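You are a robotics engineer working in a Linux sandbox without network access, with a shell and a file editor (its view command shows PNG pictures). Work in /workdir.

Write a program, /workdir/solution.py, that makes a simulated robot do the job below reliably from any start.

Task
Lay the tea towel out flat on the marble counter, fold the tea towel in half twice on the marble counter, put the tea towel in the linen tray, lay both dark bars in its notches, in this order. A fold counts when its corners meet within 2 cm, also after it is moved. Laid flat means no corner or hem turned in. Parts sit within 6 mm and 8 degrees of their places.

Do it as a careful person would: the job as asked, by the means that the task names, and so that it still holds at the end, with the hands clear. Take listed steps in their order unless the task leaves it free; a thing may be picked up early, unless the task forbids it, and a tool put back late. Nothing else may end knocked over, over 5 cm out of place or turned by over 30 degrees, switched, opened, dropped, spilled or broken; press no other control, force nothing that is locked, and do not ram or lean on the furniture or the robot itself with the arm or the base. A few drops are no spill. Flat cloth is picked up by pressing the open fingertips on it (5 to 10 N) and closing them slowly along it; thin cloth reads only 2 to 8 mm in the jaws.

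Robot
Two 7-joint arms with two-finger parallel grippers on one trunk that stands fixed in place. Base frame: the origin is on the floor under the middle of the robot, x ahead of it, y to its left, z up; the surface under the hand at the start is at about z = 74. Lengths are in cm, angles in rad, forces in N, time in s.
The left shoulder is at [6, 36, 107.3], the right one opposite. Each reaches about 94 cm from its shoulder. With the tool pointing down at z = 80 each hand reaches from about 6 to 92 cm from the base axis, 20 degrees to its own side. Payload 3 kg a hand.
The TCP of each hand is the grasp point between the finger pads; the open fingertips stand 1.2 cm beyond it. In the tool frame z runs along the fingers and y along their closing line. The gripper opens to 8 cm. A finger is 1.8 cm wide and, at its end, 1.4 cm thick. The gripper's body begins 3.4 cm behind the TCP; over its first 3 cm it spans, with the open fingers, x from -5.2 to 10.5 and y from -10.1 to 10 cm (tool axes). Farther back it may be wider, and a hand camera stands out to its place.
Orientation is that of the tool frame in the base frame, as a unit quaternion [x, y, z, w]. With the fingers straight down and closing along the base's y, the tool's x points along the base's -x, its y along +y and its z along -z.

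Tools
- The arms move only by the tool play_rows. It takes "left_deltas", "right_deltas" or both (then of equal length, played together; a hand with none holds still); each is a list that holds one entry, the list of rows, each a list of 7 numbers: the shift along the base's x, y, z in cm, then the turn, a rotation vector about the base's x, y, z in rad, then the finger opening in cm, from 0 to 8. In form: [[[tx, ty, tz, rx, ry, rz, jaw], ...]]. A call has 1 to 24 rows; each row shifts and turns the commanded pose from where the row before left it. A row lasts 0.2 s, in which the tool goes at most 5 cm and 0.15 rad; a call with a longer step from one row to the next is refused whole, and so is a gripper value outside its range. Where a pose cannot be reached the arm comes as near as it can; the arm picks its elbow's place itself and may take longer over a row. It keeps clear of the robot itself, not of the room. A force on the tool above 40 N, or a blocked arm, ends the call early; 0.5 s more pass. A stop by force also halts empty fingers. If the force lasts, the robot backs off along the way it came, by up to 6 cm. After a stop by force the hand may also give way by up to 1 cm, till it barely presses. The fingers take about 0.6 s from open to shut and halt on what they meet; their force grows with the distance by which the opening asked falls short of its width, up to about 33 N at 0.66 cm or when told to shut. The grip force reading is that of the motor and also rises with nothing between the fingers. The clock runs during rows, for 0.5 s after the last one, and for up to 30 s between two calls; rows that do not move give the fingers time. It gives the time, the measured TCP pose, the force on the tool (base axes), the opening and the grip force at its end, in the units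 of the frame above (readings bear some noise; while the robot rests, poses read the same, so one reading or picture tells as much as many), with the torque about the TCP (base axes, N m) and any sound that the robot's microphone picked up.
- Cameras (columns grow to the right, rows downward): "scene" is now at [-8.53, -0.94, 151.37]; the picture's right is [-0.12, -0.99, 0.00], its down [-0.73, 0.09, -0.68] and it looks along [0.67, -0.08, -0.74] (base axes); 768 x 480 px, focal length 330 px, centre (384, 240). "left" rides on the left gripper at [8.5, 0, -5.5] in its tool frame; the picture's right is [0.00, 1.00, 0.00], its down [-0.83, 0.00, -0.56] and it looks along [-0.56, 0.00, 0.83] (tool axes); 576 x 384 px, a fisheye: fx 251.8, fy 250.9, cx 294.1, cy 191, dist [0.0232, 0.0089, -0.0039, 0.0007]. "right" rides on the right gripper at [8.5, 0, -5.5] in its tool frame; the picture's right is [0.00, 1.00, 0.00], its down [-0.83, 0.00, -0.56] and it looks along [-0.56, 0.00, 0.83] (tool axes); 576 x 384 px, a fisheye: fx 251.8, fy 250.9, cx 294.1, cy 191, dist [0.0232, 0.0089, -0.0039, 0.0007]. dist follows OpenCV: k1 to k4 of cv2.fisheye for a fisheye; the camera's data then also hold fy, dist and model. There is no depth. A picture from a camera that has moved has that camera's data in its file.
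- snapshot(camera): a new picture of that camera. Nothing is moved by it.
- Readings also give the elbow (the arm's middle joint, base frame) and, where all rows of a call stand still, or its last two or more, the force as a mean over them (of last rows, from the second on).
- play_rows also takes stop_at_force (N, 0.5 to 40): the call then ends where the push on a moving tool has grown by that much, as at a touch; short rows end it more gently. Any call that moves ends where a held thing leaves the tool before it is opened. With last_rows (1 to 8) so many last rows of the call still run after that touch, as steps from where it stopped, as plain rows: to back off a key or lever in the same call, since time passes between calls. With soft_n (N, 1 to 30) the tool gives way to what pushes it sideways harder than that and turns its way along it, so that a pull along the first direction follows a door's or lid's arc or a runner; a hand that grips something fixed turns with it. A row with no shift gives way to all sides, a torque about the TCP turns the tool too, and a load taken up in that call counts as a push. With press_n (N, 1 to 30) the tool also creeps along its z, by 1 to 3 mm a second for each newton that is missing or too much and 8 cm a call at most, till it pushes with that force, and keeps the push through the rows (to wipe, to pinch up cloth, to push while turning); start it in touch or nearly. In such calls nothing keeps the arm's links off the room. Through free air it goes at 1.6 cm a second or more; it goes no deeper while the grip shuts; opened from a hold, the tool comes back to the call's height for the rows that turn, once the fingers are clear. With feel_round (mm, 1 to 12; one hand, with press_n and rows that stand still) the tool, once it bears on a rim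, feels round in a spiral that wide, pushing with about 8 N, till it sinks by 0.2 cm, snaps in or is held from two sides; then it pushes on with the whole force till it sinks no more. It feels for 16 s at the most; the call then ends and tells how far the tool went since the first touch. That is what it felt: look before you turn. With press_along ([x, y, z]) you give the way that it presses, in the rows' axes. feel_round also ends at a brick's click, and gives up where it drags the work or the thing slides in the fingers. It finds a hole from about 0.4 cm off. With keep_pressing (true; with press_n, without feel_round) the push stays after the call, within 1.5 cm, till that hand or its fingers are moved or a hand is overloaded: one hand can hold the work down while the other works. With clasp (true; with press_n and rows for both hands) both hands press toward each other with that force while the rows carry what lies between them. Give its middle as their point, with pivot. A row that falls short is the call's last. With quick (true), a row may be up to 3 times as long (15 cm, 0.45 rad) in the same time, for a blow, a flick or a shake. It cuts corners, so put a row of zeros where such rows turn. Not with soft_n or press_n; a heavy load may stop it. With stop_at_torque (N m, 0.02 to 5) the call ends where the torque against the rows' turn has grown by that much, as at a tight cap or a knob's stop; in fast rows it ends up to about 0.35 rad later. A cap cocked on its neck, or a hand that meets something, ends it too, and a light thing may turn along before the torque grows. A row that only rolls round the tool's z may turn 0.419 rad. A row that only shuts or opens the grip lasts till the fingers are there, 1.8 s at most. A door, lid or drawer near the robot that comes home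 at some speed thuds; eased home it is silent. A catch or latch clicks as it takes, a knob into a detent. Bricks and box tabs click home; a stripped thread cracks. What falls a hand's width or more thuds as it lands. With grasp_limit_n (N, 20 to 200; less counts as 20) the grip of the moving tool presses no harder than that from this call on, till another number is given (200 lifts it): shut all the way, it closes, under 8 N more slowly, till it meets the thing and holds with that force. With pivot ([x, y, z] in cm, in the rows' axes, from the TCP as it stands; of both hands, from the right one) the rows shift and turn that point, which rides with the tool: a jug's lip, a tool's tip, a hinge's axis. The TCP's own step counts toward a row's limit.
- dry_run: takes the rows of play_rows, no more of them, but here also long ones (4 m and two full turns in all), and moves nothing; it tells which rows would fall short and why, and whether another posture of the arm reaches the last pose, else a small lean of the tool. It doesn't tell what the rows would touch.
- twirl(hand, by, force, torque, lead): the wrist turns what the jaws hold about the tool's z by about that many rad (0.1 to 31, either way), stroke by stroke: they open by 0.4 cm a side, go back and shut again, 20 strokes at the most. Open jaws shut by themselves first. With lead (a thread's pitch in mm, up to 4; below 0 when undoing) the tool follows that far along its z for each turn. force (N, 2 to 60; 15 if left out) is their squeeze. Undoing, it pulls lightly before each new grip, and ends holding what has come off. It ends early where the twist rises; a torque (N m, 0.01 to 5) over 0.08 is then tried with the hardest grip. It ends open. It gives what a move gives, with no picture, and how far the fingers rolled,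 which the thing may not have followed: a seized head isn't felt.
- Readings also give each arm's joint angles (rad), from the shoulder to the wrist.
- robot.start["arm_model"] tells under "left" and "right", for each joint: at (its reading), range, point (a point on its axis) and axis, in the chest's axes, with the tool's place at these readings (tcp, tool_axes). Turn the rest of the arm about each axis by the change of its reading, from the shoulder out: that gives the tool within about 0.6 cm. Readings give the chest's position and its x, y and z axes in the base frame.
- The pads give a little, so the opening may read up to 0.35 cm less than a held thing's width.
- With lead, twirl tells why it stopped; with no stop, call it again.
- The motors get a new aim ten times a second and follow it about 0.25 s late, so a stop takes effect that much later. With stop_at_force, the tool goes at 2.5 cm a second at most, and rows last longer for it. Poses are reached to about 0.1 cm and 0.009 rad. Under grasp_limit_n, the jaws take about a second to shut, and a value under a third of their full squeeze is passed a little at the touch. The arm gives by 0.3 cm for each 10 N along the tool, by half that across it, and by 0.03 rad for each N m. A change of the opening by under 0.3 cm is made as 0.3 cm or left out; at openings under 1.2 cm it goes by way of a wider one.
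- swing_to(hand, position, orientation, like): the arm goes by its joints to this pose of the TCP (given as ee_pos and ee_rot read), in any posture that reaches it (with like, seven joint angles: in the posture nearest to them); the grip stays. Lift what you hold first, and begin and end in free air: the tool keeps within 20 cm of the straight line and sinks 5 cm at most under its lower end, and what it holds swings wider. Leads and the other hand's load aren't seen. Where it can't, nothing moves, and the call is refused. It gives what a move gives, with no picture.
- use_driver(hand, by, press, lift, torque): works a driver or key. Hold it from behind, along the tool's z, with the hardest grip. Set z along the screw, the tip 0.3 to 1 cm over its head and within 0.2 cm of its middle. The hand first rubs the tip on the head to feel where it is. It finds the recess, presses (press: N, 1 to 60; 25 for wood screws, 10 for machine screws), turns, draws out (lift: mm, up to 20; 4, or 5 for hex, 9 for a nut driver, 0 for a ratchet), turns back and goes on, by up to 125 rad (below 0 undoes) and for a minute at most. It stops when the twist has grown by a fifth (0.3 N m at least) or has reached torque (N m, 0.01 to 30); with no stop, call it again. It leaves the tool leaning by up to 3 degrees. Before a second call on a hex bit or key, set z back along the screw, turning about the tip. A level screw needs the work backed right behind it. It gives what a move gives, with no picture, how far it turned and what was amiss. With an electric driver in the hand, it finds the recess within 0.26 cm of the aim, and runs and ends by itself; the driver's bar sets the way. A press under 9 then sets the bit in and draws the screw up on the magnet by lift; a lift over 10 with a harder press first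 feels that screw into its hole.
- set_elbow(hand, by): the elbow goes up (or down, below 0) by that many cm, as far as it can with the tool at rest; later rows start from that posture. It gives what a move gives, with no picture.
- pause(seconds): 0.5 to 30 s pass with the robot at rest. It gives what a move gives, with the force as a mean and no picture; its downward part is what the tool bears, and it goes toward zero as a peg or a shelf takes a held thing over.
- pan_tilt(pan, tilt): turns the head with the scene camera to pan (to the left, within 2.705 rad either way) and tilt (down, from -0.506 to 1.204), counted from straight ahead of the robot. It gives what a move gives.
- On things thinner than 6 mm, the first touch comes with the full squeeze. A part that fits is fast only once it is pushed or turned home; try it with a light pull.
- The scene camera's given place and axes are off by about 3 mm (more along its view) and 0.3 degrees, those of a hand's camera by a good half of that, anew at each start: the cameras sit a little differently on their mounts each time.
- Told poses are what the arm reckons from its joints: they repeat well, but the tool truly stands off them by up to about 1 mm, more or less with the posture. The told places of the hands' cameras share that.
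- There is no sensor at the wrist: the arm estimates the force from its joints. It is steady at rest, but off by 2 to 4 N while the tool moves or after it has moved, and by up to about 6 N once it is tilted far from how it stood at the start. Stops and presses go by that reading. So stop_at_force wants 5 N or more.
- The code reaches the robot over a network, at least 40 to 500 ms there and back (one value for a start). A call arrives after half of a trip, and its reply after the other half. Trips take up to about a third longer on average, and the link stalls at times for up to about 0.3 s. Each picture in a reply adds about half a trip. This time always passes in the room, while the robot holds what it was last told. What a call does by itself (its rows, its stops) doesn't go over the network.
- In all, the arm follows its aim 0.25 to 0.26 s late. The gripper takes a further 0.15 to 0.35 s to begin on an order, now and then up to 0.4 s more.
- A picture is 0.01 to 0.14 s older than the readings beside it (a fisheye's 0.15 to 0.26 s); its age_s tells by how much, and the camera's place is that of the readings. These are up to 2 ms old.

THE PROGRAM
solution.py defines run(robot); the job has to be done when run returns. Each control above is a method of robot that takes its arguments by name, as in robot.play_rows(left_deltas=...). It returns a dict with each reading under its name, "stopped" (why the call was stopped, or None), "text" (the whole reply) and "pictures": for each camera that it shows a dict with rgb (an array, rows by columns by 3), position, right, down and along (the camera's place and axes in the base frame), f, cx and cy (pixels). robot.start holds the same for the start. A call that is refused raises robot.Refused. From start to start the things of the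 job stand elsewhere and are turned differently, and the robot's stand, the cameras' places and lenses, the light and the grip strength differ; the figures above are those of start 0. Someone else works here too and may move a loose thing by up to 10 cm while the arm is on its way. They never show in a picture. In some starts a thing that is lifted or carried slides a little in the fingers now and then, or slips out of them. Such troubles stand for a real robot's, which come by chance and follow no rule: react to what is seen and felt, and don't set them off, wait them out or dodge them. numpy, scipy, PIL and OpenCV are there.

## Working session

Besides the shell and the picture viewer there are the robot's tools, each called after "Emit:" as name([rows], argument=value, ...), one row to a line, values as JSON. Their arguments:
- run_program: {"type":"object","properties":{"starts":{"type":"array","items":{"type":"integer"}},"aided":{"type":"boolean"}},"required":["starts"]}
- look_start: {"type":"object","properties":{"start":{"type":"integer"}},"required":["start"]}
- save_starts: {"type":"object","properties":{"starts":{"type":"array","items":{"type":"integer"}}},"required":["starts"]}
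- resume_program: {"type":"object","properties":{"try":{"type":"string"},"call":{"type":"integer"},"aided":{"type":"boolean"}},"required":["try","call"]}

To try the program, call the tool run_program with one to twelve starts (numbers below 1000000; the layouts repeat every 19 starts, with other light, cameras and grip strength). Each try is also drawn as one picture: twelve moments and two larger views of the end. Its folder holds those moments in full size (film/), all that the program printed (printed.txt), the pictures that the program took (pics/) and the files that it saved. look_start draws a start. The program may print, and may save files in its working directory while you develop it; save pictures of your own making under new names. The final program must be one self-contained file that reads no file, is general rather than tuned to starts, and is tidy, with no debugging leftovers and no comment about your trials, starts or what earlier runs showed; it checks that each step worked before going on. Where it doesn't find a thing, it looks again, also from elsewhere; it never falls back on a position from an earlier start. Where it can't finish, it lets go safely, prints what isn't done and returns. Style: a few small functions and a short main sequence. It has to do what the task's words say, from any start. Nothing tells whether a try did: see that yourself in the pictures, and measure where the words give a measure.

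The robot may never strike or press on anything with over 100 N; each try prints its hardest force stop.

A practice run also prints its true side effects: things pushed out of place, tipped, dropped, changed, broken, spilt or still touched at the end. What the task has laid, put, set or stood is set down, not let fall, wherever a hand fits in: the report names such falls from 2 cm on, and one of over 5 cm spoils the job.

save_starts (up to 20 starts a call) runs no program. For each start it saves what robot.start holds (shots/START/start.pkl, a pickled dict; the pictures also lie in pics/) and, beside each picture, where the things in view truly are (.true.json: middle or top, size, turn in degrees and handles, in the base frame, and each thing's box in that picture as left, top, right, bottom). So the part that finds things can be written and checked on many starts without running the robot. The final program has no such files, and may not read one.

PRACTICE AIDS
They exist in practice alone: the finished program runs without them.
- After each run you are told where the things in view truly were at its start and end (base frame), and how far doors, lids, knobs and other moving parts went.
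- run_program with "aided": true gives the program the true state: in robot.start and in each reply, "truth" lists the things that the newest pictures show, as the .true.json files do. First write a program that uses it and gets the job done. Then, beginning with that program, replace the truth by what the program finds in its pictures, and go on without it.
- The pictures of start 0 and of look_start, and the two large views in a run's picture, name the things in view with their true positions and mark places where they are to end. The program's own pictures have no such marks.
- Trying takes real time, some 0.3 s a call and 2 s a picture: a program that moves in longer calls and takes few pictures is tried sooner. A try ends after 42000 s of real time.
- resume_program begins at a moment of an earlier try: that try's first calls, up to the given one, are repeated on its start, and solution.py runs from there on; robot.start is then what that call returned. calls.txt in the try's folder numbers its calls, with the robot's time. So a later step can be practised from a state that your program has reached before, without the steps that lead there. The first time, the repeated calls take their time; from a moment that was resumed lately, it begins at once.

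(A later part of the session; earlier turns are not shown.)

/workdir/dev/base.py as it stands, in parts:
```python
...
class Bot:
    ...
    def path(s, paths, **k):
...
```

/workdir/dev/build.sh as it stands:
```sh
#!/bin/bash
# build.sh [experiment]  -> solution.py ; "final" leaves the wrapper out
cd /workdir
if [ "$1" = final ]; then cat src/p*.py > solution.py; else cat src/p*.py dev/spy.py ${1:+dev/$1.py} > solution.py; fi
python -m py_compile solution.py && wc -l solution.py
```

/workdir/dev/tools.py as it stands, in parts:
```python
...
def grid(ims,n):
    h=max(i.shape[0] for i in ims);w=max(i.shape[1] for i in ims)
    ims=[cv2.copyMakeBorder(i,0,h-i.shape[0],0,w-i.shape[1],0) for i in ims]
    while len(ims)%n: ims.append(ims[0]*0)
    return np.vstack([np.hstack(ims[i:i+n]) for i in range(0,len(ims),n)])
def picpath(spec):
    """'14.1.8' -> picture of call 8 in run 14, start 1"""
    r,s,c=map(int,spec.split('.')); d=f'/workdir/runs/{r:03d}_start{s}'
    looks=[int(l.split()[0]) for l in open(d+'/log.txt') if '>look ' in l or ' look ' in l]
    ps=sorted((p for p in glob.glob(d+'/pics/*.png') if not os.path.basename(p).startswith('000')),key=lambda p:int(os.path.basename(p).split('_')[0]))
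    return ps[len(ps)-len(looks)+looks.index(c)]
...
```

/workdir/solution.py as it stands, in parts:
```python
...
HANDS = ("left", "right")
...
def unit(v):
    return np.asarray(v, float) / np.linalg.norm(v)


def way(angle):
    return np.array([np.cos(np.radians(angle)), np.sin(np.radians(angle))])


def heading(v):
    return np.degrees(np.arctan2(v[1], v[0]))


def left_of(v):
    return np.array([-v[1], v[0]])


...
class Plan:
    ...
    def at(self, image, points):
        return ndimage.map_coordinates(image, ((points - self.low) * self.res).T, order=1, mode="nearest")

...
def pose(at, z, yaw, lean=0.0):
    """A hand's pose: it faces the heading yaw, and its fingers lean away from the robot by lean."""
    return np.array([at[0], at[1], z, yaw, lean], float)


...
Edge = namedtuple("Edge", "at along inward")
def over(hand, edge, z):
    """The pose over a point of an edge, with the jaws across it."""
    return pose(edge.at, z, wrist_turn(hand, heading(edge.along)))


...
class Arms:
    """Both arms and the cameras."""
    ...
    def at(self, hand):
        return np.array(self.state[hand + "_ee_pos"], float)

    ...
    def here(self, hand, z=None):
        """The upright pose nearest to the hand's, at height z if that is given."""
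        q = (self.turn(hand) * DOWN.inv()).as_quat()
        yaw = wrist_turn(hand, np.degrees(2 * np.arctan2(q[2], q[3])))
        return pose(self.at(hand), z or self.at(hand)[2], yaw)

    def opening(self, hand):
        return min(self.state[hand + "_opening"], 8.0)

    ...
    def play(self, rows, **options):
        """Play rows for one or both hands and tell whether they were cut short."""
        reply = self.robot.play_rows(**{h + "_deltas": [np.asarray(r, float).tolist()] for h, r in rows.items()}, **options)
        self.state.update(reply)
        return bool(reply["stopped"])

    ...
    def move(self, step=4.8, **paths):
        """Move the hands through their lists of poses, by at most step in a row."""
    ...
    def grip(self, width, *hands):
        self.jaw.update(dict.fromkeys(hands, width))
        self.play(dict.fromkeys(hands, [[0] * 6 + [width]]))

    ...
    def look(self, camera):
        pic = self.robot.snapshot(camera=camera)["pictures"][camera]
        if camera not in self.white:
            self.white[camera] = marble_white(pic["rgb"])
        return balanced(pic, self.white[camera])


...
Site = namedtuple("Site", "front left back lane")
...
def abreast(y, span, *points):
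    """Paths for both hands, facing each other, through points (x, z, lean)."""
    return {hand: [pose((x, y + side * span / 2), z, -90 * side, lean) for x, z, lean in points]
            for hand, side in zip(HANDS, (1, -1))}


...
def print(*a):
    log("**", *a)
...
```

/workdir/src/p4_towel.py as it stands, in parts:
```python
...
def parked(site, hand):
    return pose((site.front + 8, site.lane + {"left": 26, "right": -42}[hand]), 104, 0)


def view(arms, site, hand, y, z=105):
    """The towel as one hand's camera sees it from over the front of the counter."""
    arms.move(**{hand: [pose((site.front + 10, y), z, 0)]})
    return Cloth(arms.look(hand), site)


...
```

View /workdir/v/a.png

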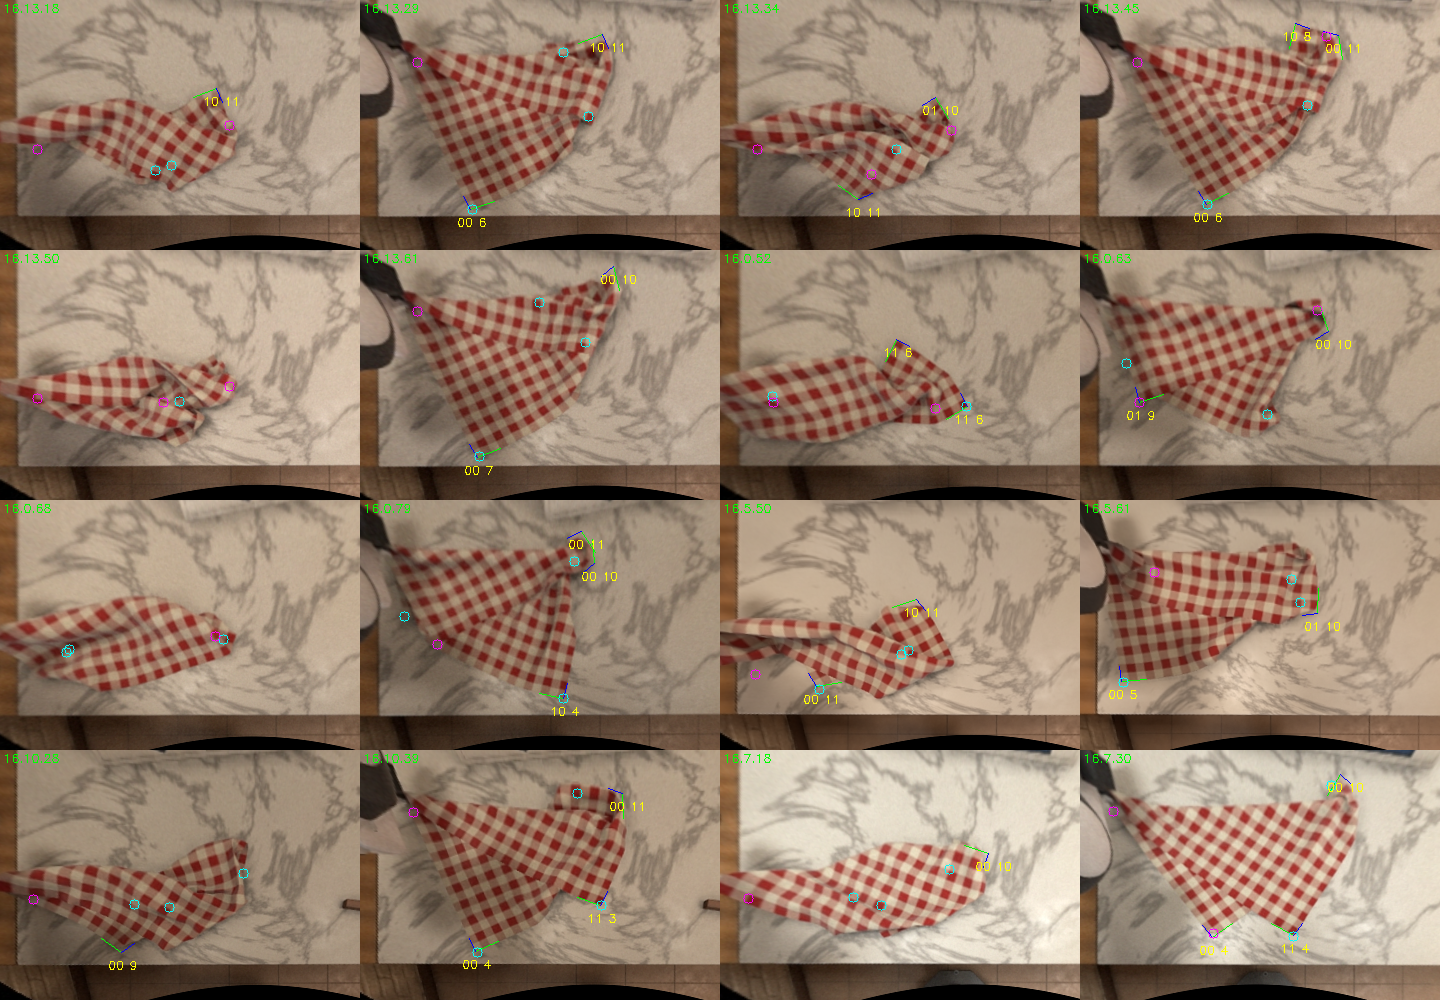

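```bash
cd /workdir; awk '/^5[2-9] |^[67][0-9] /{p=1} /^8[0-9] /{p=0} p' runs/016_start10/log.txt | cut -c1-210; sed -n 60,76p runs/016_start10/calls.txt | cut -c1-120
```

```text
52 [106] lay_flat>slip_off L[44.8,34.8,76.2] F[0,-1,1] o1.32 R[44.8,-6.4,76.3] F[2,0,-2] o1.32
      T [[46.8,36.1,74.1],[46.9,-7.6,75.2],[81.9,-9.8,74.1],[81.7,35.3,74.3]] 0.98 75.2
53 [107] lay_flat>slip_off>release>grip L[44.8,34.8,76.2] F[0,-1,0] o4.03 R[44.8,-6.3,76.3] F[2,1,-1] o4.03
      T [[47.0,36.1,74.1],[47.4,-7.6,75.2],[81.9,-9.8,74.1],[81.7,35.3,74.3]] 0.97 75.2
54 [108] lay_flat>slip_off>release>move L[44.8,34.8,86.0] F[0,0,0] o4.03 R[44.9,-6.4,86.0] F[1,0,-1] o4.03
      T [[47.0,36.1,74.1],[47.0,-7.7,75.3],[81.9,-9.8,74.1],[81.7,35.3,74.3]] 0.97 75.3
55 [111] move R[53.2,-27.7,104.1] F[0,-1,-1] o4.03
56 [114] view>move L[55.3,18.2,105.0] F[-1,0,-1] o4.03
57 [0] view>look left
   corners [([47.1, 36.8], -5, (1, 0), 0.043), ([82.0, 35.5], -89, (0, 0), 0.045), ([47.0, -8.9], 88, (1, 1), 0.072), ([82.0, -10.1], 91, (1, 0), 0.077)]
** FLAT
58 [119] fold_once>move L[47.1,35.2,86.9] F[0,0,0] o6.02 R[47.1,-7.3,86.9] F[2,1,-1] o6.02
59 [0] fold_once>look left
   refit [47.0, 35.8] -91 (0, 1) 0.072
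60 [0] fold_once>look right
   refit [47.1, -7.7] 86 (1, 1) 0.078
61 [122] fold_once>pinch>move L[47.3,34.1,78.5] F[-1,0,0] o4.63 R[47.6,-6.0,78.6] F[0,0,0] o4.63
62 [122] fold_once>pinch L[47.3,34.1,76.1] F[0,0,0] o4.63 R[47.6,-6.0,76.2] F[2,0,1] o4.63
63 [125] fold_once>pinch L[49.6,34.0,75.4] F[-1,0,7] o0.24 R[49.9,-6.1,75.4] F[-1,1,8] o0.22
      T [[49.6,36.0,74.1],[49.8,-6.8,75.7],[82.0,-9.5,74.1],[81.3,35.6,74.3]] 0.94 75.7
64 [128] fold_once>move L[49.2,34.5,95.8] F[0,-3,0] o0.24 R[49.2,-6.7,95.8] F[1,4,-1] o0.22
      T [[49.1,36.5,94.5],[49.1,-7.4,96.1],[70.2,-8.6,74.1],[67.5,36.2,74.3]] 0.58 96.1
65 [129] fold_once>rest
66 [0] fold_once>look left
   corners [([67.8, 36.4], -86, (0, 0), 0.038), ([70.1, 0.0], 95, (0, 0), 0.096), ([53.3, 35.0], 14, (0, 0), 0.127)]
67 [0] fold_once>look right
   corners [([70.3, -8.6], 94, (1, 0), 0.04), ([60.5, 32.4], -116, (0, 0), 0.109), ([60.0, -9.7], -2, (0, 0), 0.133), ([64.8, 32.2], -178, (1, 0), 0.133)]
** far {'left': array([67.84898359, 36.44092404]), 'right': array([70.28199553, -8.58075515])}
68 [135] fold_once>move L[65.7,34.4,76.6] F[0,-4,0] o0.24 R[67.8,-6.8,76.6] F[1,5,0] o0.22
      T [[65.5,36.5,75.4],[67.8,-7.6,76.9],[70.6,-8.9,74.1],[67.2,35.9,74.3]] 0.47 76.9
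69 [0] fold_once>look left
      T [[65.5,36.4,75.4],[67.8,-7.6,76.9],[70.6,-8.9,74.1],[67.2,35.9,74.3]] 0.47 76.9
70 [0] fold_once>look right
71 [143] fold_once>slip_off>grip L[65.7,34.3,76.8] F[0,0,-1] o1.34 R[67.9,-6.8,76.8] F[1,1,-1] o1.32
      T [[65.1,35.7,76.4],[68.4,-7.3,76.6],[70.8,-9.1,74.1],[67.2,35.8,74.3]] 0.46 77.5
72 [144] fold_once>slip_off L[70.1,34.9,76.4] F[0,-1,1] o1.34 R[72.3,-6.8,76.4] F[0,1,0] o1.32
      T [[67.1,35.8,75.1],[72.5,-8.2,74.9],[73.3,-8.1,74.1],[66.9,35.7,74.2]] 0.47 75.8
73 [146] fold_once>slip_off>release>grip L[70.1,34.8,76.4] F[1,-1,0] o4.03 R[72.4,-6.8,76.4] F[1,1,0] o4.03
      T [[66.8,35.8,74.7],[71.5,-8.1,75.2],[73.1,-8.3,74.1],[66.8,35.8,74.2]] 0.47 75.6
74 [147] fold_once>slip_off>release>move L[70.1,34.9,86.0] F[-1,-1,0] o4.03 R[72.4,-6.8,86.0] F[1,2,-2] o4.03
      T [[66.4,35.9,74.9],[70.4,-7.9,76.8],[73.1,-8.3,74.1],[66.8,35.8,74.2]] 0.47 76.8
75 [150] fold_again>move R[53.3,-27.8,104.0] F[2,0,-1] o4.03
76 [153] fold_again>view>move L[55.3,6.3,98.0] F[0,0,0] o4.03
77 [0] fold_again>view>look left
78 [155] fold_again>view>move L[55.2,28.3,98.0] F[0,-1,0] o4.03
79 [0] fold_again>view>look left
60 119.8 s snapshot
61 121.5 s play_rows
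62 122.5 s play_rows
63 125.3 s play_rows
64 127.8 s play_rows
65 128.9 s pause
66 129.0 s snapshot
67 130.5 s snapshot
68 135.4 s play_rows
69 135.8 s snapshot
70 136.0 s snapshot
71 142.7 s play_rows
72 144.3 s play_rows
73 145.5 s play_rows
74 146.9 s play_rows
75 149.9 s play_rows
76 152.8 s play_rows
```

```bash
cd /workdir; cat dev/sheet.py; python - <<'E'
import sys;sys.path.insert(0,'dev')
from tools import *
ims=[cv2.imread(picpath(s)) for s in ('16.10.59','16.10.60','16.10.69','16.10.70','16.10.77','16.10.79')]
cv2.imwrite('v/a.png',grid(ims,3))
E
```

```text
import sys;sys.path.insert(0,'/workdir/dev')
from tools import *
d=sys.argv[1]; n=int(sys.argv[2]); sc=float(sys.argv[3])
ps=sorted(p for p in glob.glob(d+'/pics/*.png') if not os.path.basename(p).startswith('000'))
if len(sys.argv)>4: ps=eval('ps['+sys.argv[4]+']')
out=[]
for p in ps:
    im=cv2.imread(p)
    im=im[0:384,96:672] if 'scene' in p else im
    im=cv2.resize(im[:340,48:528],None,fx=sc,fy=sc,interpolation=cv2.INTER_AREA)
    cv2.putText(im,os.path.basename(p)[:-4],(5,14),0,.45,(0,255,0),1); out.append(im)
cv2.imwrite('/workdir/v/a.png',grid(out,n))
```

View /workdir/v/a.png

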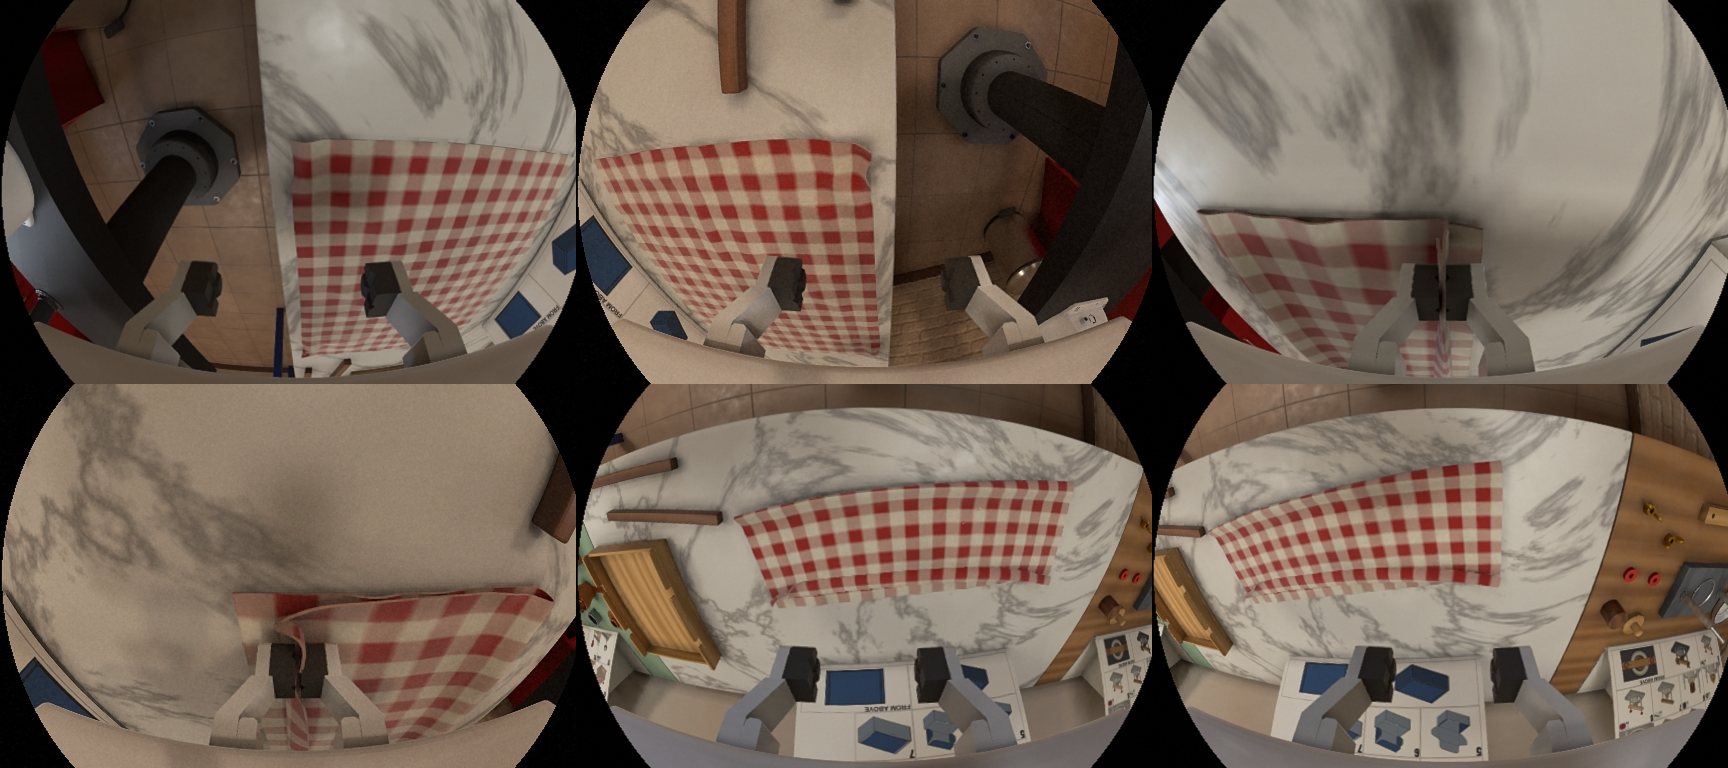

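```bash
cd /workdir; for r in 006 007 008; do echo == $r; grep -E "^[0-9] (pleat|hem|bias)" runs/${r}_start2/printed.txt | cut -c1-200; done; cat dev/x2.py | head -40; awk '/^4[4-9] /{p=1} /^5[0-9] /{p=0} p' runs/014_start4/log.txt | cut -c1-200; sed -n 46,49p runs/014_start4/calls.txt
```

```text
== 006
0 pleat 3.2 slow 3.8 [(0.0, 18.7, 75.4, 6.1), (0.0, 18.5, 75.41, 7.2)] [(0.0, 18.9), (0.0, 18.7)] stopped in row 3 (right hand): the held thing left the tool;
1 pleat 5 slow 10.2 [(0.38, 3.5, 75.39, 7.7), (0.3, 4.0, 75.41, 6.7)] [(0.25, 24.0), (0.3, 3.5)] 
2 pleat 5 fast 7.0 [(1.1, 23.8, 75.37, 7.6), (0.35, 4.5, 75.43, 5.9)] [(1.1, 24.2), (0.33, 5.1)] 
3 pleat 3.2 fast 7.0 [(0.33, 3.2, 75.39, 9.0), (0.2, 24.2, 75.4, 5.6)] [(0.2, 24.1), (0.2, 24.7)] 
4 hem 4 slow 8.8 [(0.4, 3.8, 75.38, 6.8), (0.17, 23.6, 75.46, 7.3)] [(0.4, 4.4), (0.2, 23.9)] 
5 hem 4 fast 2.9 [(0.23, 23.9, 75.36, 8.1), (0.4, 23.9, 75.51, 9.8)] [(0.23, 23.9), (0.23, 23.8)] 
6 hem 6 slow 9.3 [(0.2, 24.0, 75.42, 3.9), (0.23, 2.8, 75.42, 0.2)] [(0.2, 24.3), (0.25, 2.9)] 
7 bias 3.2 slow 4.1 [(0.0, 18.8, 75.42, 6.5), (0.0, 18.6, 75.4, 6.1)] [(0.0, 18.9), (0.0, 19.0)] 
8 bias 5 slow 9.4 [(0.42, 3.6, 75.39, 8.2), (0.38, 7.0, 75.4, 8.0)] [(0.0, 18.4), (0.25, 4.4)] stopped in row 3 (left hand): the held thing left the tool; 
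9 bias 5 fast 7.0 [(0.25, 6.5, 75.39, 6.0), (0.2, 24.1, 75.41, 5.0)] [(0.25, 7.4), (0.17, 23.8)] 
== 007
== 008
CLEAR, SPAN, TRIES = 0.092, 41.5, 4
#        width inside tilt sweep last
V = {"A": (4.4, .2, 0, 0, 1.4), "B": (6, 1, 0, 0, 1.4), "C": (6, 1, 2, 1, 1.4), "D": (5, 3, 0, 0, 1.4), "E": (5.5, .75, 0, 0, 0), "F": (5, 1, 2.5, 0, 1.4)}
def trial(robot):
    arms = Arms(robot)
    site = survey(arms)
    arms.move(right=[parked(site, "right")])
    c = find_corners(view(arms, site, "left", site.lane + 12))[0]
    for n in range(9):
        name = "ABCDEF"[(n + START) % 6]; w, inside, tilt, sweep, last = V[name]
        arms.jaw["left"] = w
        arms.move(left=[hem_pose("left", c, 87)])
        cloth = Cloth(arms.look("left"), site)
        T = np.array([t for t in robot.truth if t["name"] == "tea towel"][0]["own_corners"])[0]
        c = fit_corner(cloth, T[:2], *c[1:4])
        spot = pose(c.at + 1.8 * c.long + inside * c.short, 76.1, wrist_turn("left", heading(c.long)))
        rows = arms.rows({"left": [raised(spot, 78.5)]}, 4)["left"]
        twist = np.r_[-left_of(c.short), 0] * np.radians(tilt) / 2
        rows += [[0, 0, -1.4, *twist, w], [0, 0, -1.0, *twist, w]]
        arms.play({"left": rows})
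        widths = np.linspace(w, last, round((w - last) / .7) + 1)[1:]
        d = c.short * sweep * (w - last) / 2 / len(widths)
        stop = arms.play({"left": [[0] * 6 + [w]] * 4 + [[*d, 0, 0, 0, 0, j] for j in widths]}, press_n=7)
        z, f, t0 = arms.at("left")[2], arms.state["left_force"][2], arms.state["t"]
        try:
            arms.grip(left=0); o1 = arms.opening("left"); t1 = arms.state["t"] - t0
            arms.move(step=2.5, left=[arms.here("left", 82)])
        except Trouble as e: o1 = t1 = -1
        arms.look("left")
        T = np.array([t for t in robot.truth if t["name"] == "tea towel"][0]["own_corners"])[0] - arms.at("left")
        print("RES", name, f"fit {c.misfit:.3f} z {z:.2f} f {f:.0f} {'STOP' if stop else ''} o {o1} {arms.opening('left')} t {t1:.0f} rel", np.round([T[:2] @ c.long, T[:2] @ c.short, T[2]], 1).tolist(), arms.state["left_joint angles"] if stop else "")
        back = pose(c.at + 1.8 * c.long + (w / 2 + inside - .3) * c.short, 76.3, spot[3])
        arms.move(step=2, left=[back]); arms.release("left", width=4)
44 [130] trial>spread>lay_flat>rest
      T [[79.7,34.1,108.3],[79.2,-9.9,109.1],[77.7,-10.1,75.3],[80.3,33.8,76.9]] 0.09 110.4
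45 [135] trial>spread>lay_flat>move L[42.9,32.7,76.9] F[4,-1,-1] o0.26 R[42.9,-8.8,77.0] F[-1,1,0] o0.2
      T [[44.3,34.0,75.1],[43.5,-10.0,75.7],[77.7,-10.3,74.1],[75.4,34.4,74.1]] 0.94 76.9
46 [137] trial>spread>lay_flat>release>grip L[43.0,32.7,77.0] F[3,0,0] o3.45 R[43.0,-8.7,77.0] F[-2,0,0] o3.48
      T [[41.6,33.9,74.1],[42.7,-10.1,74.1],[77.7,-10.3,74.1],[75.4,34.4,74.1]] 0.97 75.6
47 [139] trial>spread>lay_flat>release>move L[43.0,32.7,86.0] F[1,-1,0] o3.45 R[42.9,-8.7,86.0] F[0,-1,-2] o3.48
      T [[41.0,33.7,74.1],[42.7,-10.1,74.1],[77.7,-10.3,74.1],[75.4,34.4,74.1]] 0.97 75.3
48 [142] trial>spread>move R[48.0,-30.1,104.1] F[-1,0,-2] o3.48
49 [145] trial>spread>view>move L[50.0,16.0,105.0] F[1,0,1] o3.45
46 136.6 s play_rows
47 138.7 s play_rows
48 141.8 s play_rows
49 145.0 s play_rows
```

```bash
cd /workdir; cat > dev/x3.py <<'E'
CLEAR, SPAN, TRIES, INSET, HEM_DEPTH = 0.10, 41.0, 3, 1.7, 2.7
def T(robot): return np.array([t for t in robot.truth if t["name"] == "tea towel"][0]["own_corners"])
def tell(robot, tag):
    t = T(robot); top = [x for x in robot.truth if x["name"] == "tea towel"][0]["top_z"]
    builtins.print(tag, "L", np.round(t[0] - t[3], 1), "R", np.round(t[1] - t[2], 1), "far", t[3][0], t[2][0], "top", top)
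def spinch(arms, depth, width, **edges):
    arms.jaw.update(dict.fromkeys(edges, width))
    arms.move(**{h: [over(h, e._replace(at=e.at + (depth - width / 2) * e.inward), z) for z in (78.5, 77.1, 76.1)] for h, e in edges.items()})
    widths = np.linspace(width, 1.4, round((width - 1.4) / .7) + 1)[1:]
    arms.play({h: [[0] * 6 + [width]] * 4 + [[0] * 6 + [w] for w in widths] for h in edges}, press_n=7)
    arms.grip(0, *edges)
def trial(robot):
    arms = Arms(robot); site = Site(45.2, 51.2, 84.5, 14.2)
    arms.jaw.update(left=5, right=5)
    E = {"left": Edge(np.array([47.0, 34.3]), way(-90), way(0)), "right": Edge(np.array([47.0, -6.4]), way(90), way(0))}
    arms.move(**{h: [over(h, e, 86)] for h, e in E.items()})
    spinch(arms, *V["pinch"], **E)
    t = T(robot); builtins.print("held", arms.opening("left"), arms.opening("right"), t[0] - arms.at("left"), t[1] - arms.at("right"))
    y, x = (arms.at("left")[1] + arms.at("right")[1]) / 2, site.front + 4
    span = arms.at("left")[1] - arms.at("right")[1]
    arms.move(step=2.5, **abreast(y, span, (x - 1, 82, 0), (x, 96, 0)))
    t = T(robot); far = {"left": t[3][:2], "right": t[2][:2]}
    along = unit(far["right"] - far["left"]); on = left_of(along); mid = (far["left"] + far["right"]) / 2
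    arms.move(step=2, **{h: [pose(mid - side * span / 2 * along - short * on, z, heading(side * along), lean)
                             for short, z, lean in [(13.5, 90.5, 0), (6.5, 83.5, V["end"][2] / 2), V["end"]]] for h, side in zip(HANDS, (1, -1))})
    tell(robot, "down")
    for dx, dz, jaw, n in V["rel"]:
        arms.jaw.update(left=jaw, right=jaw)
        arms.play({h: [[*on * dx / n, dz / n, 0, 0, 0, jaw]] * n for h in HANDS}); tell(robot, f"{dx},{dz},{jaw}")
        for h in HANDS: arms.look(h)
    arms.move(**{h: [arms.here(h, 86)] for h in HANDS}); tell(robot, "up")
    for h in HANDS: arms.look(h)
E
cat > dev/var.sh <<'E'
#!/bin/bash
# var.sh experiment 'python dict'
cd /workdir; dev/build.sh $1 >/dev/null; echo "V = $2" >> solution.py
E
chmod +x dev/var.sh; dev/var.sh x3 'dict(pinch=(2.4,4.4), end=(2.2,77,0), rel=[(0,0,5,1)])'
```

```text
(no output)
```

Emit:
resume_program(try="016_start10", call=57, aided=true)

```text
start 10: the program ran to its end; ended at 137 s after 12 calls; force stops 0; side effects: none; picture: runs/017_start10/film.png
truly, at the start (base frame, cm): tea towel middle [63.5, 40.9, 75.9], its own corners [[47.8, 39.8, 74.1], [59.5, 34.5, 74.1], [73.6, 47.8, 74.1], [64.0, 48.0, 74.3]], 23% lying open; marble counter top [74.9, 1.0, 74.0], turned 90.0 degrees; linen tray top [73.5, -37.0, 74.8], turned -90.0 degrees; dark bar middle [47.9, -31.1, 74.8], turned -93.0 degrees; dark bar middle [55.3, -25.4, 74.8], turned 82.0 degrees; linen tray middle [73.5, -37.0, 76.3], turned -90.0 degrees; mailer leaflet middle [92.6, 14.0, 88.7], turned -85.0 degrees
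truly, at the end (base frame, cm): tea towel middle [61.5, 14.0, 74.2], its own corners [[70.6, 36.1, 75.0], [70.7, -8.3, 74.2], [70.6, -8.2, 74.1], [67.9, 36.7, 74.2]], 51% lying open; marble counter top [74.9, 1.0, 74.0], turned 90.0 degrees; linen tray top [73.5, -37.0, 74.8], turned -90.0 degrees; dark bar middle [47.9, -31.1, 74.8], turned -93.0 degrees; dark bar middle [55.3, -25.4, 74.8], turned 82.0 degrees; pusher block middle [74.0, 57.5, 75.8], turned -90.0 degrees; thick washer middle [66.5, 58.5, 74.4], turned -90.0 degrees; wing nut middle [55.0, 57.5, 75.2], turned -120.0 degrees; mailer leaflet middle [92.6, 14.0, 88.7], turned -85.0 degrees; wing nut middle [59.5, 64.5, 75.2], turned -70.0 degrees; thick washer middle [67.5, 65.0, 74.4], turned -90.0 degrees; linen tray middle [73.5, -37.0, 76.3], turned -90.0 degrees; follower disc middle [78.0, 65.0, 75.8], turned -90.0 degrees
truly, parts that move: blue mailer front wall turns from 90 (shut) to 0 (open) degrees: 0 at the start, 0 to 0 on the way, 0 at the end; blue mailer right front ear turns from 90 (shut) to 0 (open) degrees: -0 at the start, -0 to -0 on the way, -0 at the end; blue mailer right outer wall turns from 90 (shut) to 0 (open) degrees: -0 at the start, -0 to -0 on the way, -0 at the end; blue mailer right inner wall turns from 90 (shut) to 0 (open) degrees: -0 at the start, -0 to -0 on the way, -0 at the end
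held 0.24 0.43 [-0.14  1.66 -1.3 ] [ 0.08 -0.59  0.68]
down L [-2.2 -0.6  1.4] R [-2.3  0.9  3.7] far 67.9 70.6 top 77.8
0,0,5 L [-1.4 -2.7  3.2] R [ 0.1 -0.1  0.1] far 67.9 70.6 top 77.5
up L [ 2.7 -0.6  0.8] R [ 0.1 -0.1  0.1] far 67.9 70.6 top 75.5
```

```bash
cd /workdir; ls runs/017_start10/pics; cat > dev/crop.py <<'E'
import sys;sys.path.insert(0,'/workdir/dev')
from tools import *
# crop.py columns dir... : the middles of the wrist pictures of tries
ims=[]
for d in sys.argv[2:]:
    for p in sorted(p for p in glob.glob(f'/workdir/runs/{d}*/pics/*.png') if not os.path.basename(p).startswith('000') and 'scene' not in p):
        im=cv2.imread(p)[130:350,150:440].copy(); cv2.putText(im,d+' '+os.path.basename(p)[:-4],(4,12),0,.4,(0,255,0),1); ims.append(im)
cv2.imwrite('/workdir/v/a.png',grid(ims,int(sys.argv[1])))
E
python dev/crop.py 4 017
```

```text
075_left.json
075_left.png
086_left.json
086_left.png
087_right.json
087_right.png
089_left.json
089_left.png
090_right.json
090_right.png
```

View /workdir/v/a.png

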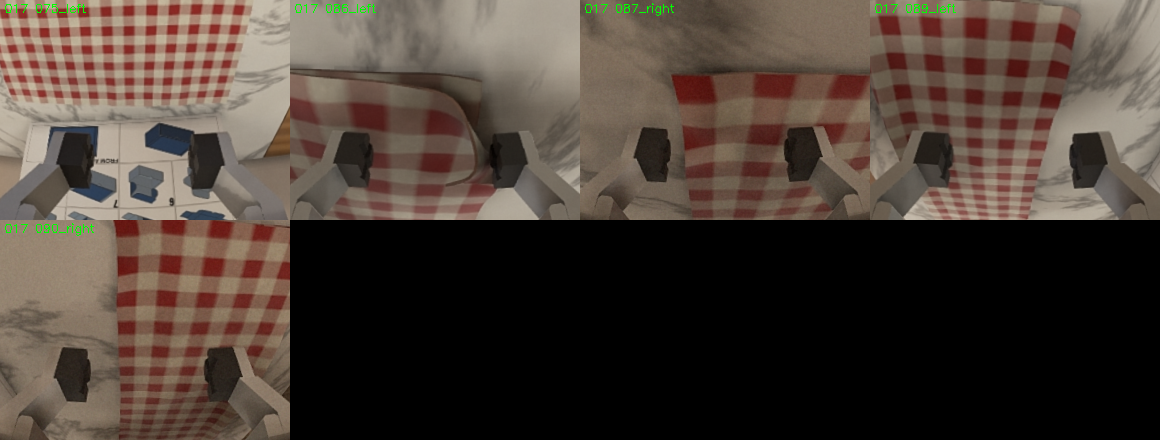

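```bash
cd /workdir; python - <<'E'
s=open('dev/x3.py').read()
s=s[:s.index('    y, x = (arms')]
s+='''    y, x = (arms.at("left")[1] + arms.at("right")[1]) / 2, site.front + 4
    span = arms.at("left")[1] - arms.at("right")[1] - 0.5
    arms.move(step=2.5, **abreast(y, span, (x - 1, 82, 0), (x, 96, 0)))
    t = T(robot); far = {"left": t[3][:2], "right": t[2][:2]}
    extra = {h: 21.4 - (far[h][0] - arms.at(h)[0]) for h in HANDS}; builtins.print("extra", extra)
    along = unit(far["right"] - far["left"]); on = left_of(along); mid = (far["left"] + far["right"]) / 2
    arms.move(step=2, **{h: [pose(mid - side * span / 2 * along - (short + extra[h]) * on, z, heading(side * along))
                             for short, z in [(13.5, 90.5), (6.5, 83.5), V["end"]]] for h, side in zip(HANDS, (1, -1))})
    tell(robot, "down")
    for h in HANDS: arms.look(h)
    arms.grip(8, *HANDS); tell(robot, "open")
    arms.move(**{h: [arms.here(h, 86)] for h in HANDS}); tell(robot, "up")
    for h in HANDS: arms.look(h)
    if "end2" not in V: return
    t = T(robot)[:, :2]; along = unit(t[2] - t[3]); on = left_of(along)
    start, end = t[3] - 8.6 * on, t[2] - 8.6 * on
    edge = Edge(start, on, along); yaw = heading(on)
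    arms.move(left=[over("left", edge, 86)], right=[parked(site, "right")])
    spinch(arms, *V["pinch2"], left=edge)
    p = arms.at("left")[:2]; t = T(robot); builtins.print("held", arms.opening("left"), t - arms.at("left"))
    end = (t[2, :2] - 8.6 * on)
    arms.move(step=2.5, left=[pose(p + 3 * along, 82, yaw), pose(p + 10 * along, 90, yaw), pose(end - 24 * along, 93, yaw)])
    arms.look("left"); t = T(robot); builtins.print("mid", t - arms.at("left")); end = (t[2, :2] - 8.6 * on)
    arms.move(step=2.5, left=[pose(end - s * along, z, yaw) for s, z in [(10, 85), V["end2"]]])
    def tell2(tag):
        t = T(robot); builtins.print(tag, np.round(t - t[2], 1).tolist(), t[2])
    tell2("down2"); arms.look("left")
    arms.grip(8, "left"); tell2("open2")
    arms.move(left=[arms.here("left", 88)]); tell2("up2"); arms.look("left")
    view(arms, site, "left", end[1] + 10, 98)
'''
open('dev/x3.py','w').write(s)
E
dev/var.sh x3 'dict(pinch=(2.4,4.4), end=(2.3,77), pinch2=(3.5,5.5), end2=(4.5,77.5))'
```

```text
(no output)
```

Emit:
resume_program(try="016_start10", call=57, aided=true)

```text
start 10: the program ran to its end; ended at 129 s after 5 calls; force stops 0; side effects: tea towel is still touched; picture: runs/018_start10/film.png
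truly, at the start (base frame, cm): tea towel middle [63.5, 40.9, 75.9], its own corners [[47.8, 39.8, 74.1], [59.5, 34.5, 74.1], [73.6, 47.8, 74.1], [64.0, 48.0, 74.3]], 23% lying open; marble counter top [74.9, 1.0, 74.0], turned 90.0 degrees; linen tray top [73.5, -37.0, 74.8], turned -90.0 degrees; dark bar middle [47.9, -31.1, 74.8], turned -93.0 degrees; dark bar middle [55.3, -25.4, 74.8], turned 82.0 degrees; linen tray middle [73.5, -37.0, 76.3], turned -90.0 degrees; mailer leaflet middle [92.6, 14.0, 88.7], turned -85.0 degrees
truly, at the end (base frame, cm): tea towel middle [62.9, 13.8, 74.2], its own corners [[45.0, 36.0, 74.1], [47.7, -7.2, 79.5], [80.6, -9.1, 74.1], [79.8, 36.2, 74.3]], 98% lying open; marble counter top [74.9, 1.0, 74.0], turned 90.0 degrees; linen tray top [73.5, -37.0, 74.8], turned -90.0 degrees; dark bar middle [47.9, -31.1, 74.8], turned -93.0 degrees; dark bar middle [55.3, -25.4, 74.8], turned 82.0 degrees; wing nut middle [55.0, 57.5, 75.2], turned -120.0 degrees; thick washer middle [66.5, 58.5, 74.4], turned -90.0 degrees; wing nut middle [59.5, 64.5, 75.2], turned -70.0 degrees; pusher block middle [74.0, 57.5, 75.8], turned -90.0 degrees; thick washer middle [67.5, 65.0, 74.4], turned -90.0 degrees; linen tray middle [73.5, -37.0, 76.3], turned -90.0 degrees; blue mailer right front ear middle [60.8, -9.0, 40.1], turned to -0.0 degrees (shut 90.0, open 0.0); blue mailer front wall middle [64.5, 0.6, 40.1], turned to 0.0 degrees (shut 90.0, open 0.0); follower disc middle [78.0, 65.0, 75.8], turned -90.0 degrees; blue mailer right outer wall middle [67.9, -13.3, 40.1], turned to -0.0 degrees (shut 90.0, open 0.0); blue mailer right inner wall middle [65.3, -19.9, 40.1], turned to -0.0 degrees (shut 90.0, open 0.0)
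truly, parts that move: blue mailer right front ear turns from 90 (shut) to 0 (open) degrees: -0 at the start, -0 to -0 on the way, -0 at the end; blue mailer front wall turns from 90 (shut) to 0 (open) degrees: 0 at the start, 0 to 0 on the way, 0 at the end; blue mailer right outer wall turns from 90 (shut) to 0 (open) degrees: -0 at the start, -0 to -0 on the way, -0 at the end; blue mailer right inner wall turns from 90 (shut) to 0 (open) degrees: -0 at the start, -0 to -0 on the way, -0 at the end
held 0.26 0.43 [-0.5   1.29 -1.3 ] [-0.03 -0.67  0.7 ]
```

```bash
cd /workdir; dev/var.sh x3 'dict(pinch=(3.5,5.5), end=(2.3,77), pinch2=(4.5,6.5), end2=(5.5,77.5))'
```

```text
(no output)
```

Emit:
resume_program(try="016_start10", call=57, aided=true)

```text
start 10: the program ran to its end; ended at 158 s after 25 calls; force stops 0; side effects: none; picture: runs/019_start10/film.png
truly, at the start (base frame, cm): tea towel middle [63.5, 40.9, 75.9], its own corners [[47.8, 39.8, 74.1], [59.5, 34.5, 74.1], [73.6, 47.8, 74.1], [64.0, 48.0, 74.3]], 23% lying open; marble counter top [74.9, 1.0, 74.0], turned 90.0 degrees; linen tray top [73.5, -37.0, 74.8], turned -90.0 degrees; dark bar middle [47.9, -31.1, 74.8], turned -93.0 degrees; dark bar middle [55.3, -25.4, 74.8], turned 82.0 degrees; linen tray middle [73.5, -37.0, 76.3], turned -90.0 degrees; mailer leaflet middle [92.6, 14.0, 88.7], turned -85.0 degrees
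truly, at the end (base frame, cm): tea towel middle [59.9, 3.5, 74.7], its own corners [[66.7, -6.5, 75.1], [66.6, -5.8, 74.7], [68.6, -8.2, 74.1], [67.6, -4.3, 77.8]], 26% lying open; marble counter top [74.9, 1.0, 74.0], turned 90.0 degrees; linen tray top [73.5, -37.0, 74.8], turned -90.0 degrees; dark bar middle [47.9, -31.1, 74.8], turned -93.0 degrees; dark bar middle [55.3, -25.4, 74.8], turned 82.0 degrees; linen tray middle [73.5, -37.0, 76.3], turned -90.0 degrees; mailer leaflet middle [92.6, 14.0, 88.7], turned -85.0 degrees
truly, parts that move: blue mailer right front ear turns from 90 (shut) to 0 (open) degrees: -0 at the start, -0 to -0 on the way, -0 at the end; blue mailer front wall turns from 90 (shut) to 0 (open) degrees: 0 at the start, 0 to 0 on the way, 0 at the end; blue mailer right outer wall turns from 90 (shut) to 0 (open) degrees: -0 at the start, -0 to -0 on the way, -0 at the end; blue mailer right inner wall turns from 90 (shut) to 0 (open) degrees: -0 at the start, -0 to -0 on the way, -0 at the end
held 0.46 0.41 [-0.21  1.84 -1.27] [-0.08 -0.33  0.28]
extra {'left': np.float64(2.049999999999997), 'right': np.float64(2.1600000000000037)}
down L [-3.4 -0.2  1.4] R [-5.1  2.6  3.3] far 67.5 68.9 top 77.4
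open L [ 0.2 -0.8  1.5] R [-1.8  2.6  1. ] far 67.5 68.9 top 76.5
up L [ 0.2 -0.8  1.5] R [-1.8  2.6  1. ] far 67.5 68.9 top 76.5
held 0.89 [[  7.67   3.15   0.48]
 [  7.87 -38.75  -0.52]
 [  9.57 -41.25  -1.32]
 [  7.27   3.65  -1.32]]
mid [[  7.6    3.54  -3.61]
 [  7.8  -21.16 -17.71]
 [  9.5  -23.66 -18.51]
 [  5.1    3.24  -4.11]]
down2 [[-2.5, 4.3, 4.1], [-1.9, 2.5, 1.0], [0.0, 0.0, 0.0], [-1.6, 8.6, 2.9]] [68.6 -8.2 74.1]
open2 [[-2.2, 1.8, 1.3], [-2.0, 2.5, 0.7], [0.0, 0.0, 0.0], [-1.0, 7.7, 3.6]] [68.6 -8.2 74.1]
up2 [[-1.9, 1.7, 1.0], [-2.0, 2.4, 0.6], [0.0, 0.0, 0.0], [-1.0, 3.9, 3.7]] [68.6 -8.2 74.1]
```

```bash
cd /workdir; python - <<'E'
import sys;sys.path.insert(0,'dev')
from tools import *
ps=sorted(p for p in glob.glob('runs/019_start10/pics/*.png'))[1:]
ims=[cv2.imread(p)[60:350,70:520].copy() for p in ps]
for im,p in zip(ims,ps): cv2.putText(im,os.path.basename(p),(4,12),0,.4,(0,255,0),1)
cv2.imwrite('v/a.png',grid(ims,3))
E
tail -12 runs/018_start10/log.txt | cut -c1-200
```

```text
1 [117] move L[47.0,34.4,86.0] F[0,-2,1] o5.04 R[47.0,-6.5,86.0] F[2,1,-1] o5.02
      T [[47.0,36.1,74.1],[47.0,-7.7,75.3],[81.9,-9.8,74.1],[81.7,35.3,74.3]] 0.97 75.3
2 [118] spinch>move L[47.2,34.3,76.0] F[1,0,0] o4.44 R[47.2,-6.4,76.1] F[2,1,0] o4.42
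3 [122] spinch L[47.3,34.2,75.4] F[0,-2,8] o1.15 R[47.3,-6.3,75.4] F[1,1,6] o1.25
      T [[46.4,35.6,74.0],[46.8,-7.2,75.7],[80.7,-9.3,74.1],[80.4,35.8,74.3]] 0.97 75.7
4 [128] spinch>grip L[47.3,34.2,75.4] F[0,-1,8] o0.26 R[47.2,-6.3,75.4] F[0,1,7] o0.43
      T [[46.8,35.5,74.1],[47.2,-7.0,76.1],[80.7,-9.0,74.1],[79.8,36.2,74.3]] 0.96 76.1
5 [128] move L[47.6,34.1,78.9] F[0,-1,0] o0.1 R[47.7,-6.3,78.9] F[3,1,-1] o0.19 STOP stopped in row 2 (left hand): the held thing left the tool; the comman
      T [[45.0,36.0,74.1],[47.7,-7.3,79.5],[80.6,-9.1,74.1],[79.8,36.2,74.3]] 0.98 79.5
** ~~~~~~~~~~~~~~~~~~~~~~~~~~~~^^^^^^^^^^^^   File "solution.py", line 758, in trial     arms.move(step=2.5, **abreast(y, span, (x - 1, 82, 0), (x, 96, 0)))     ~~~~~~~~~^^^^^^^^^^^^^^^^^^^^^^^^^^^^^^
```

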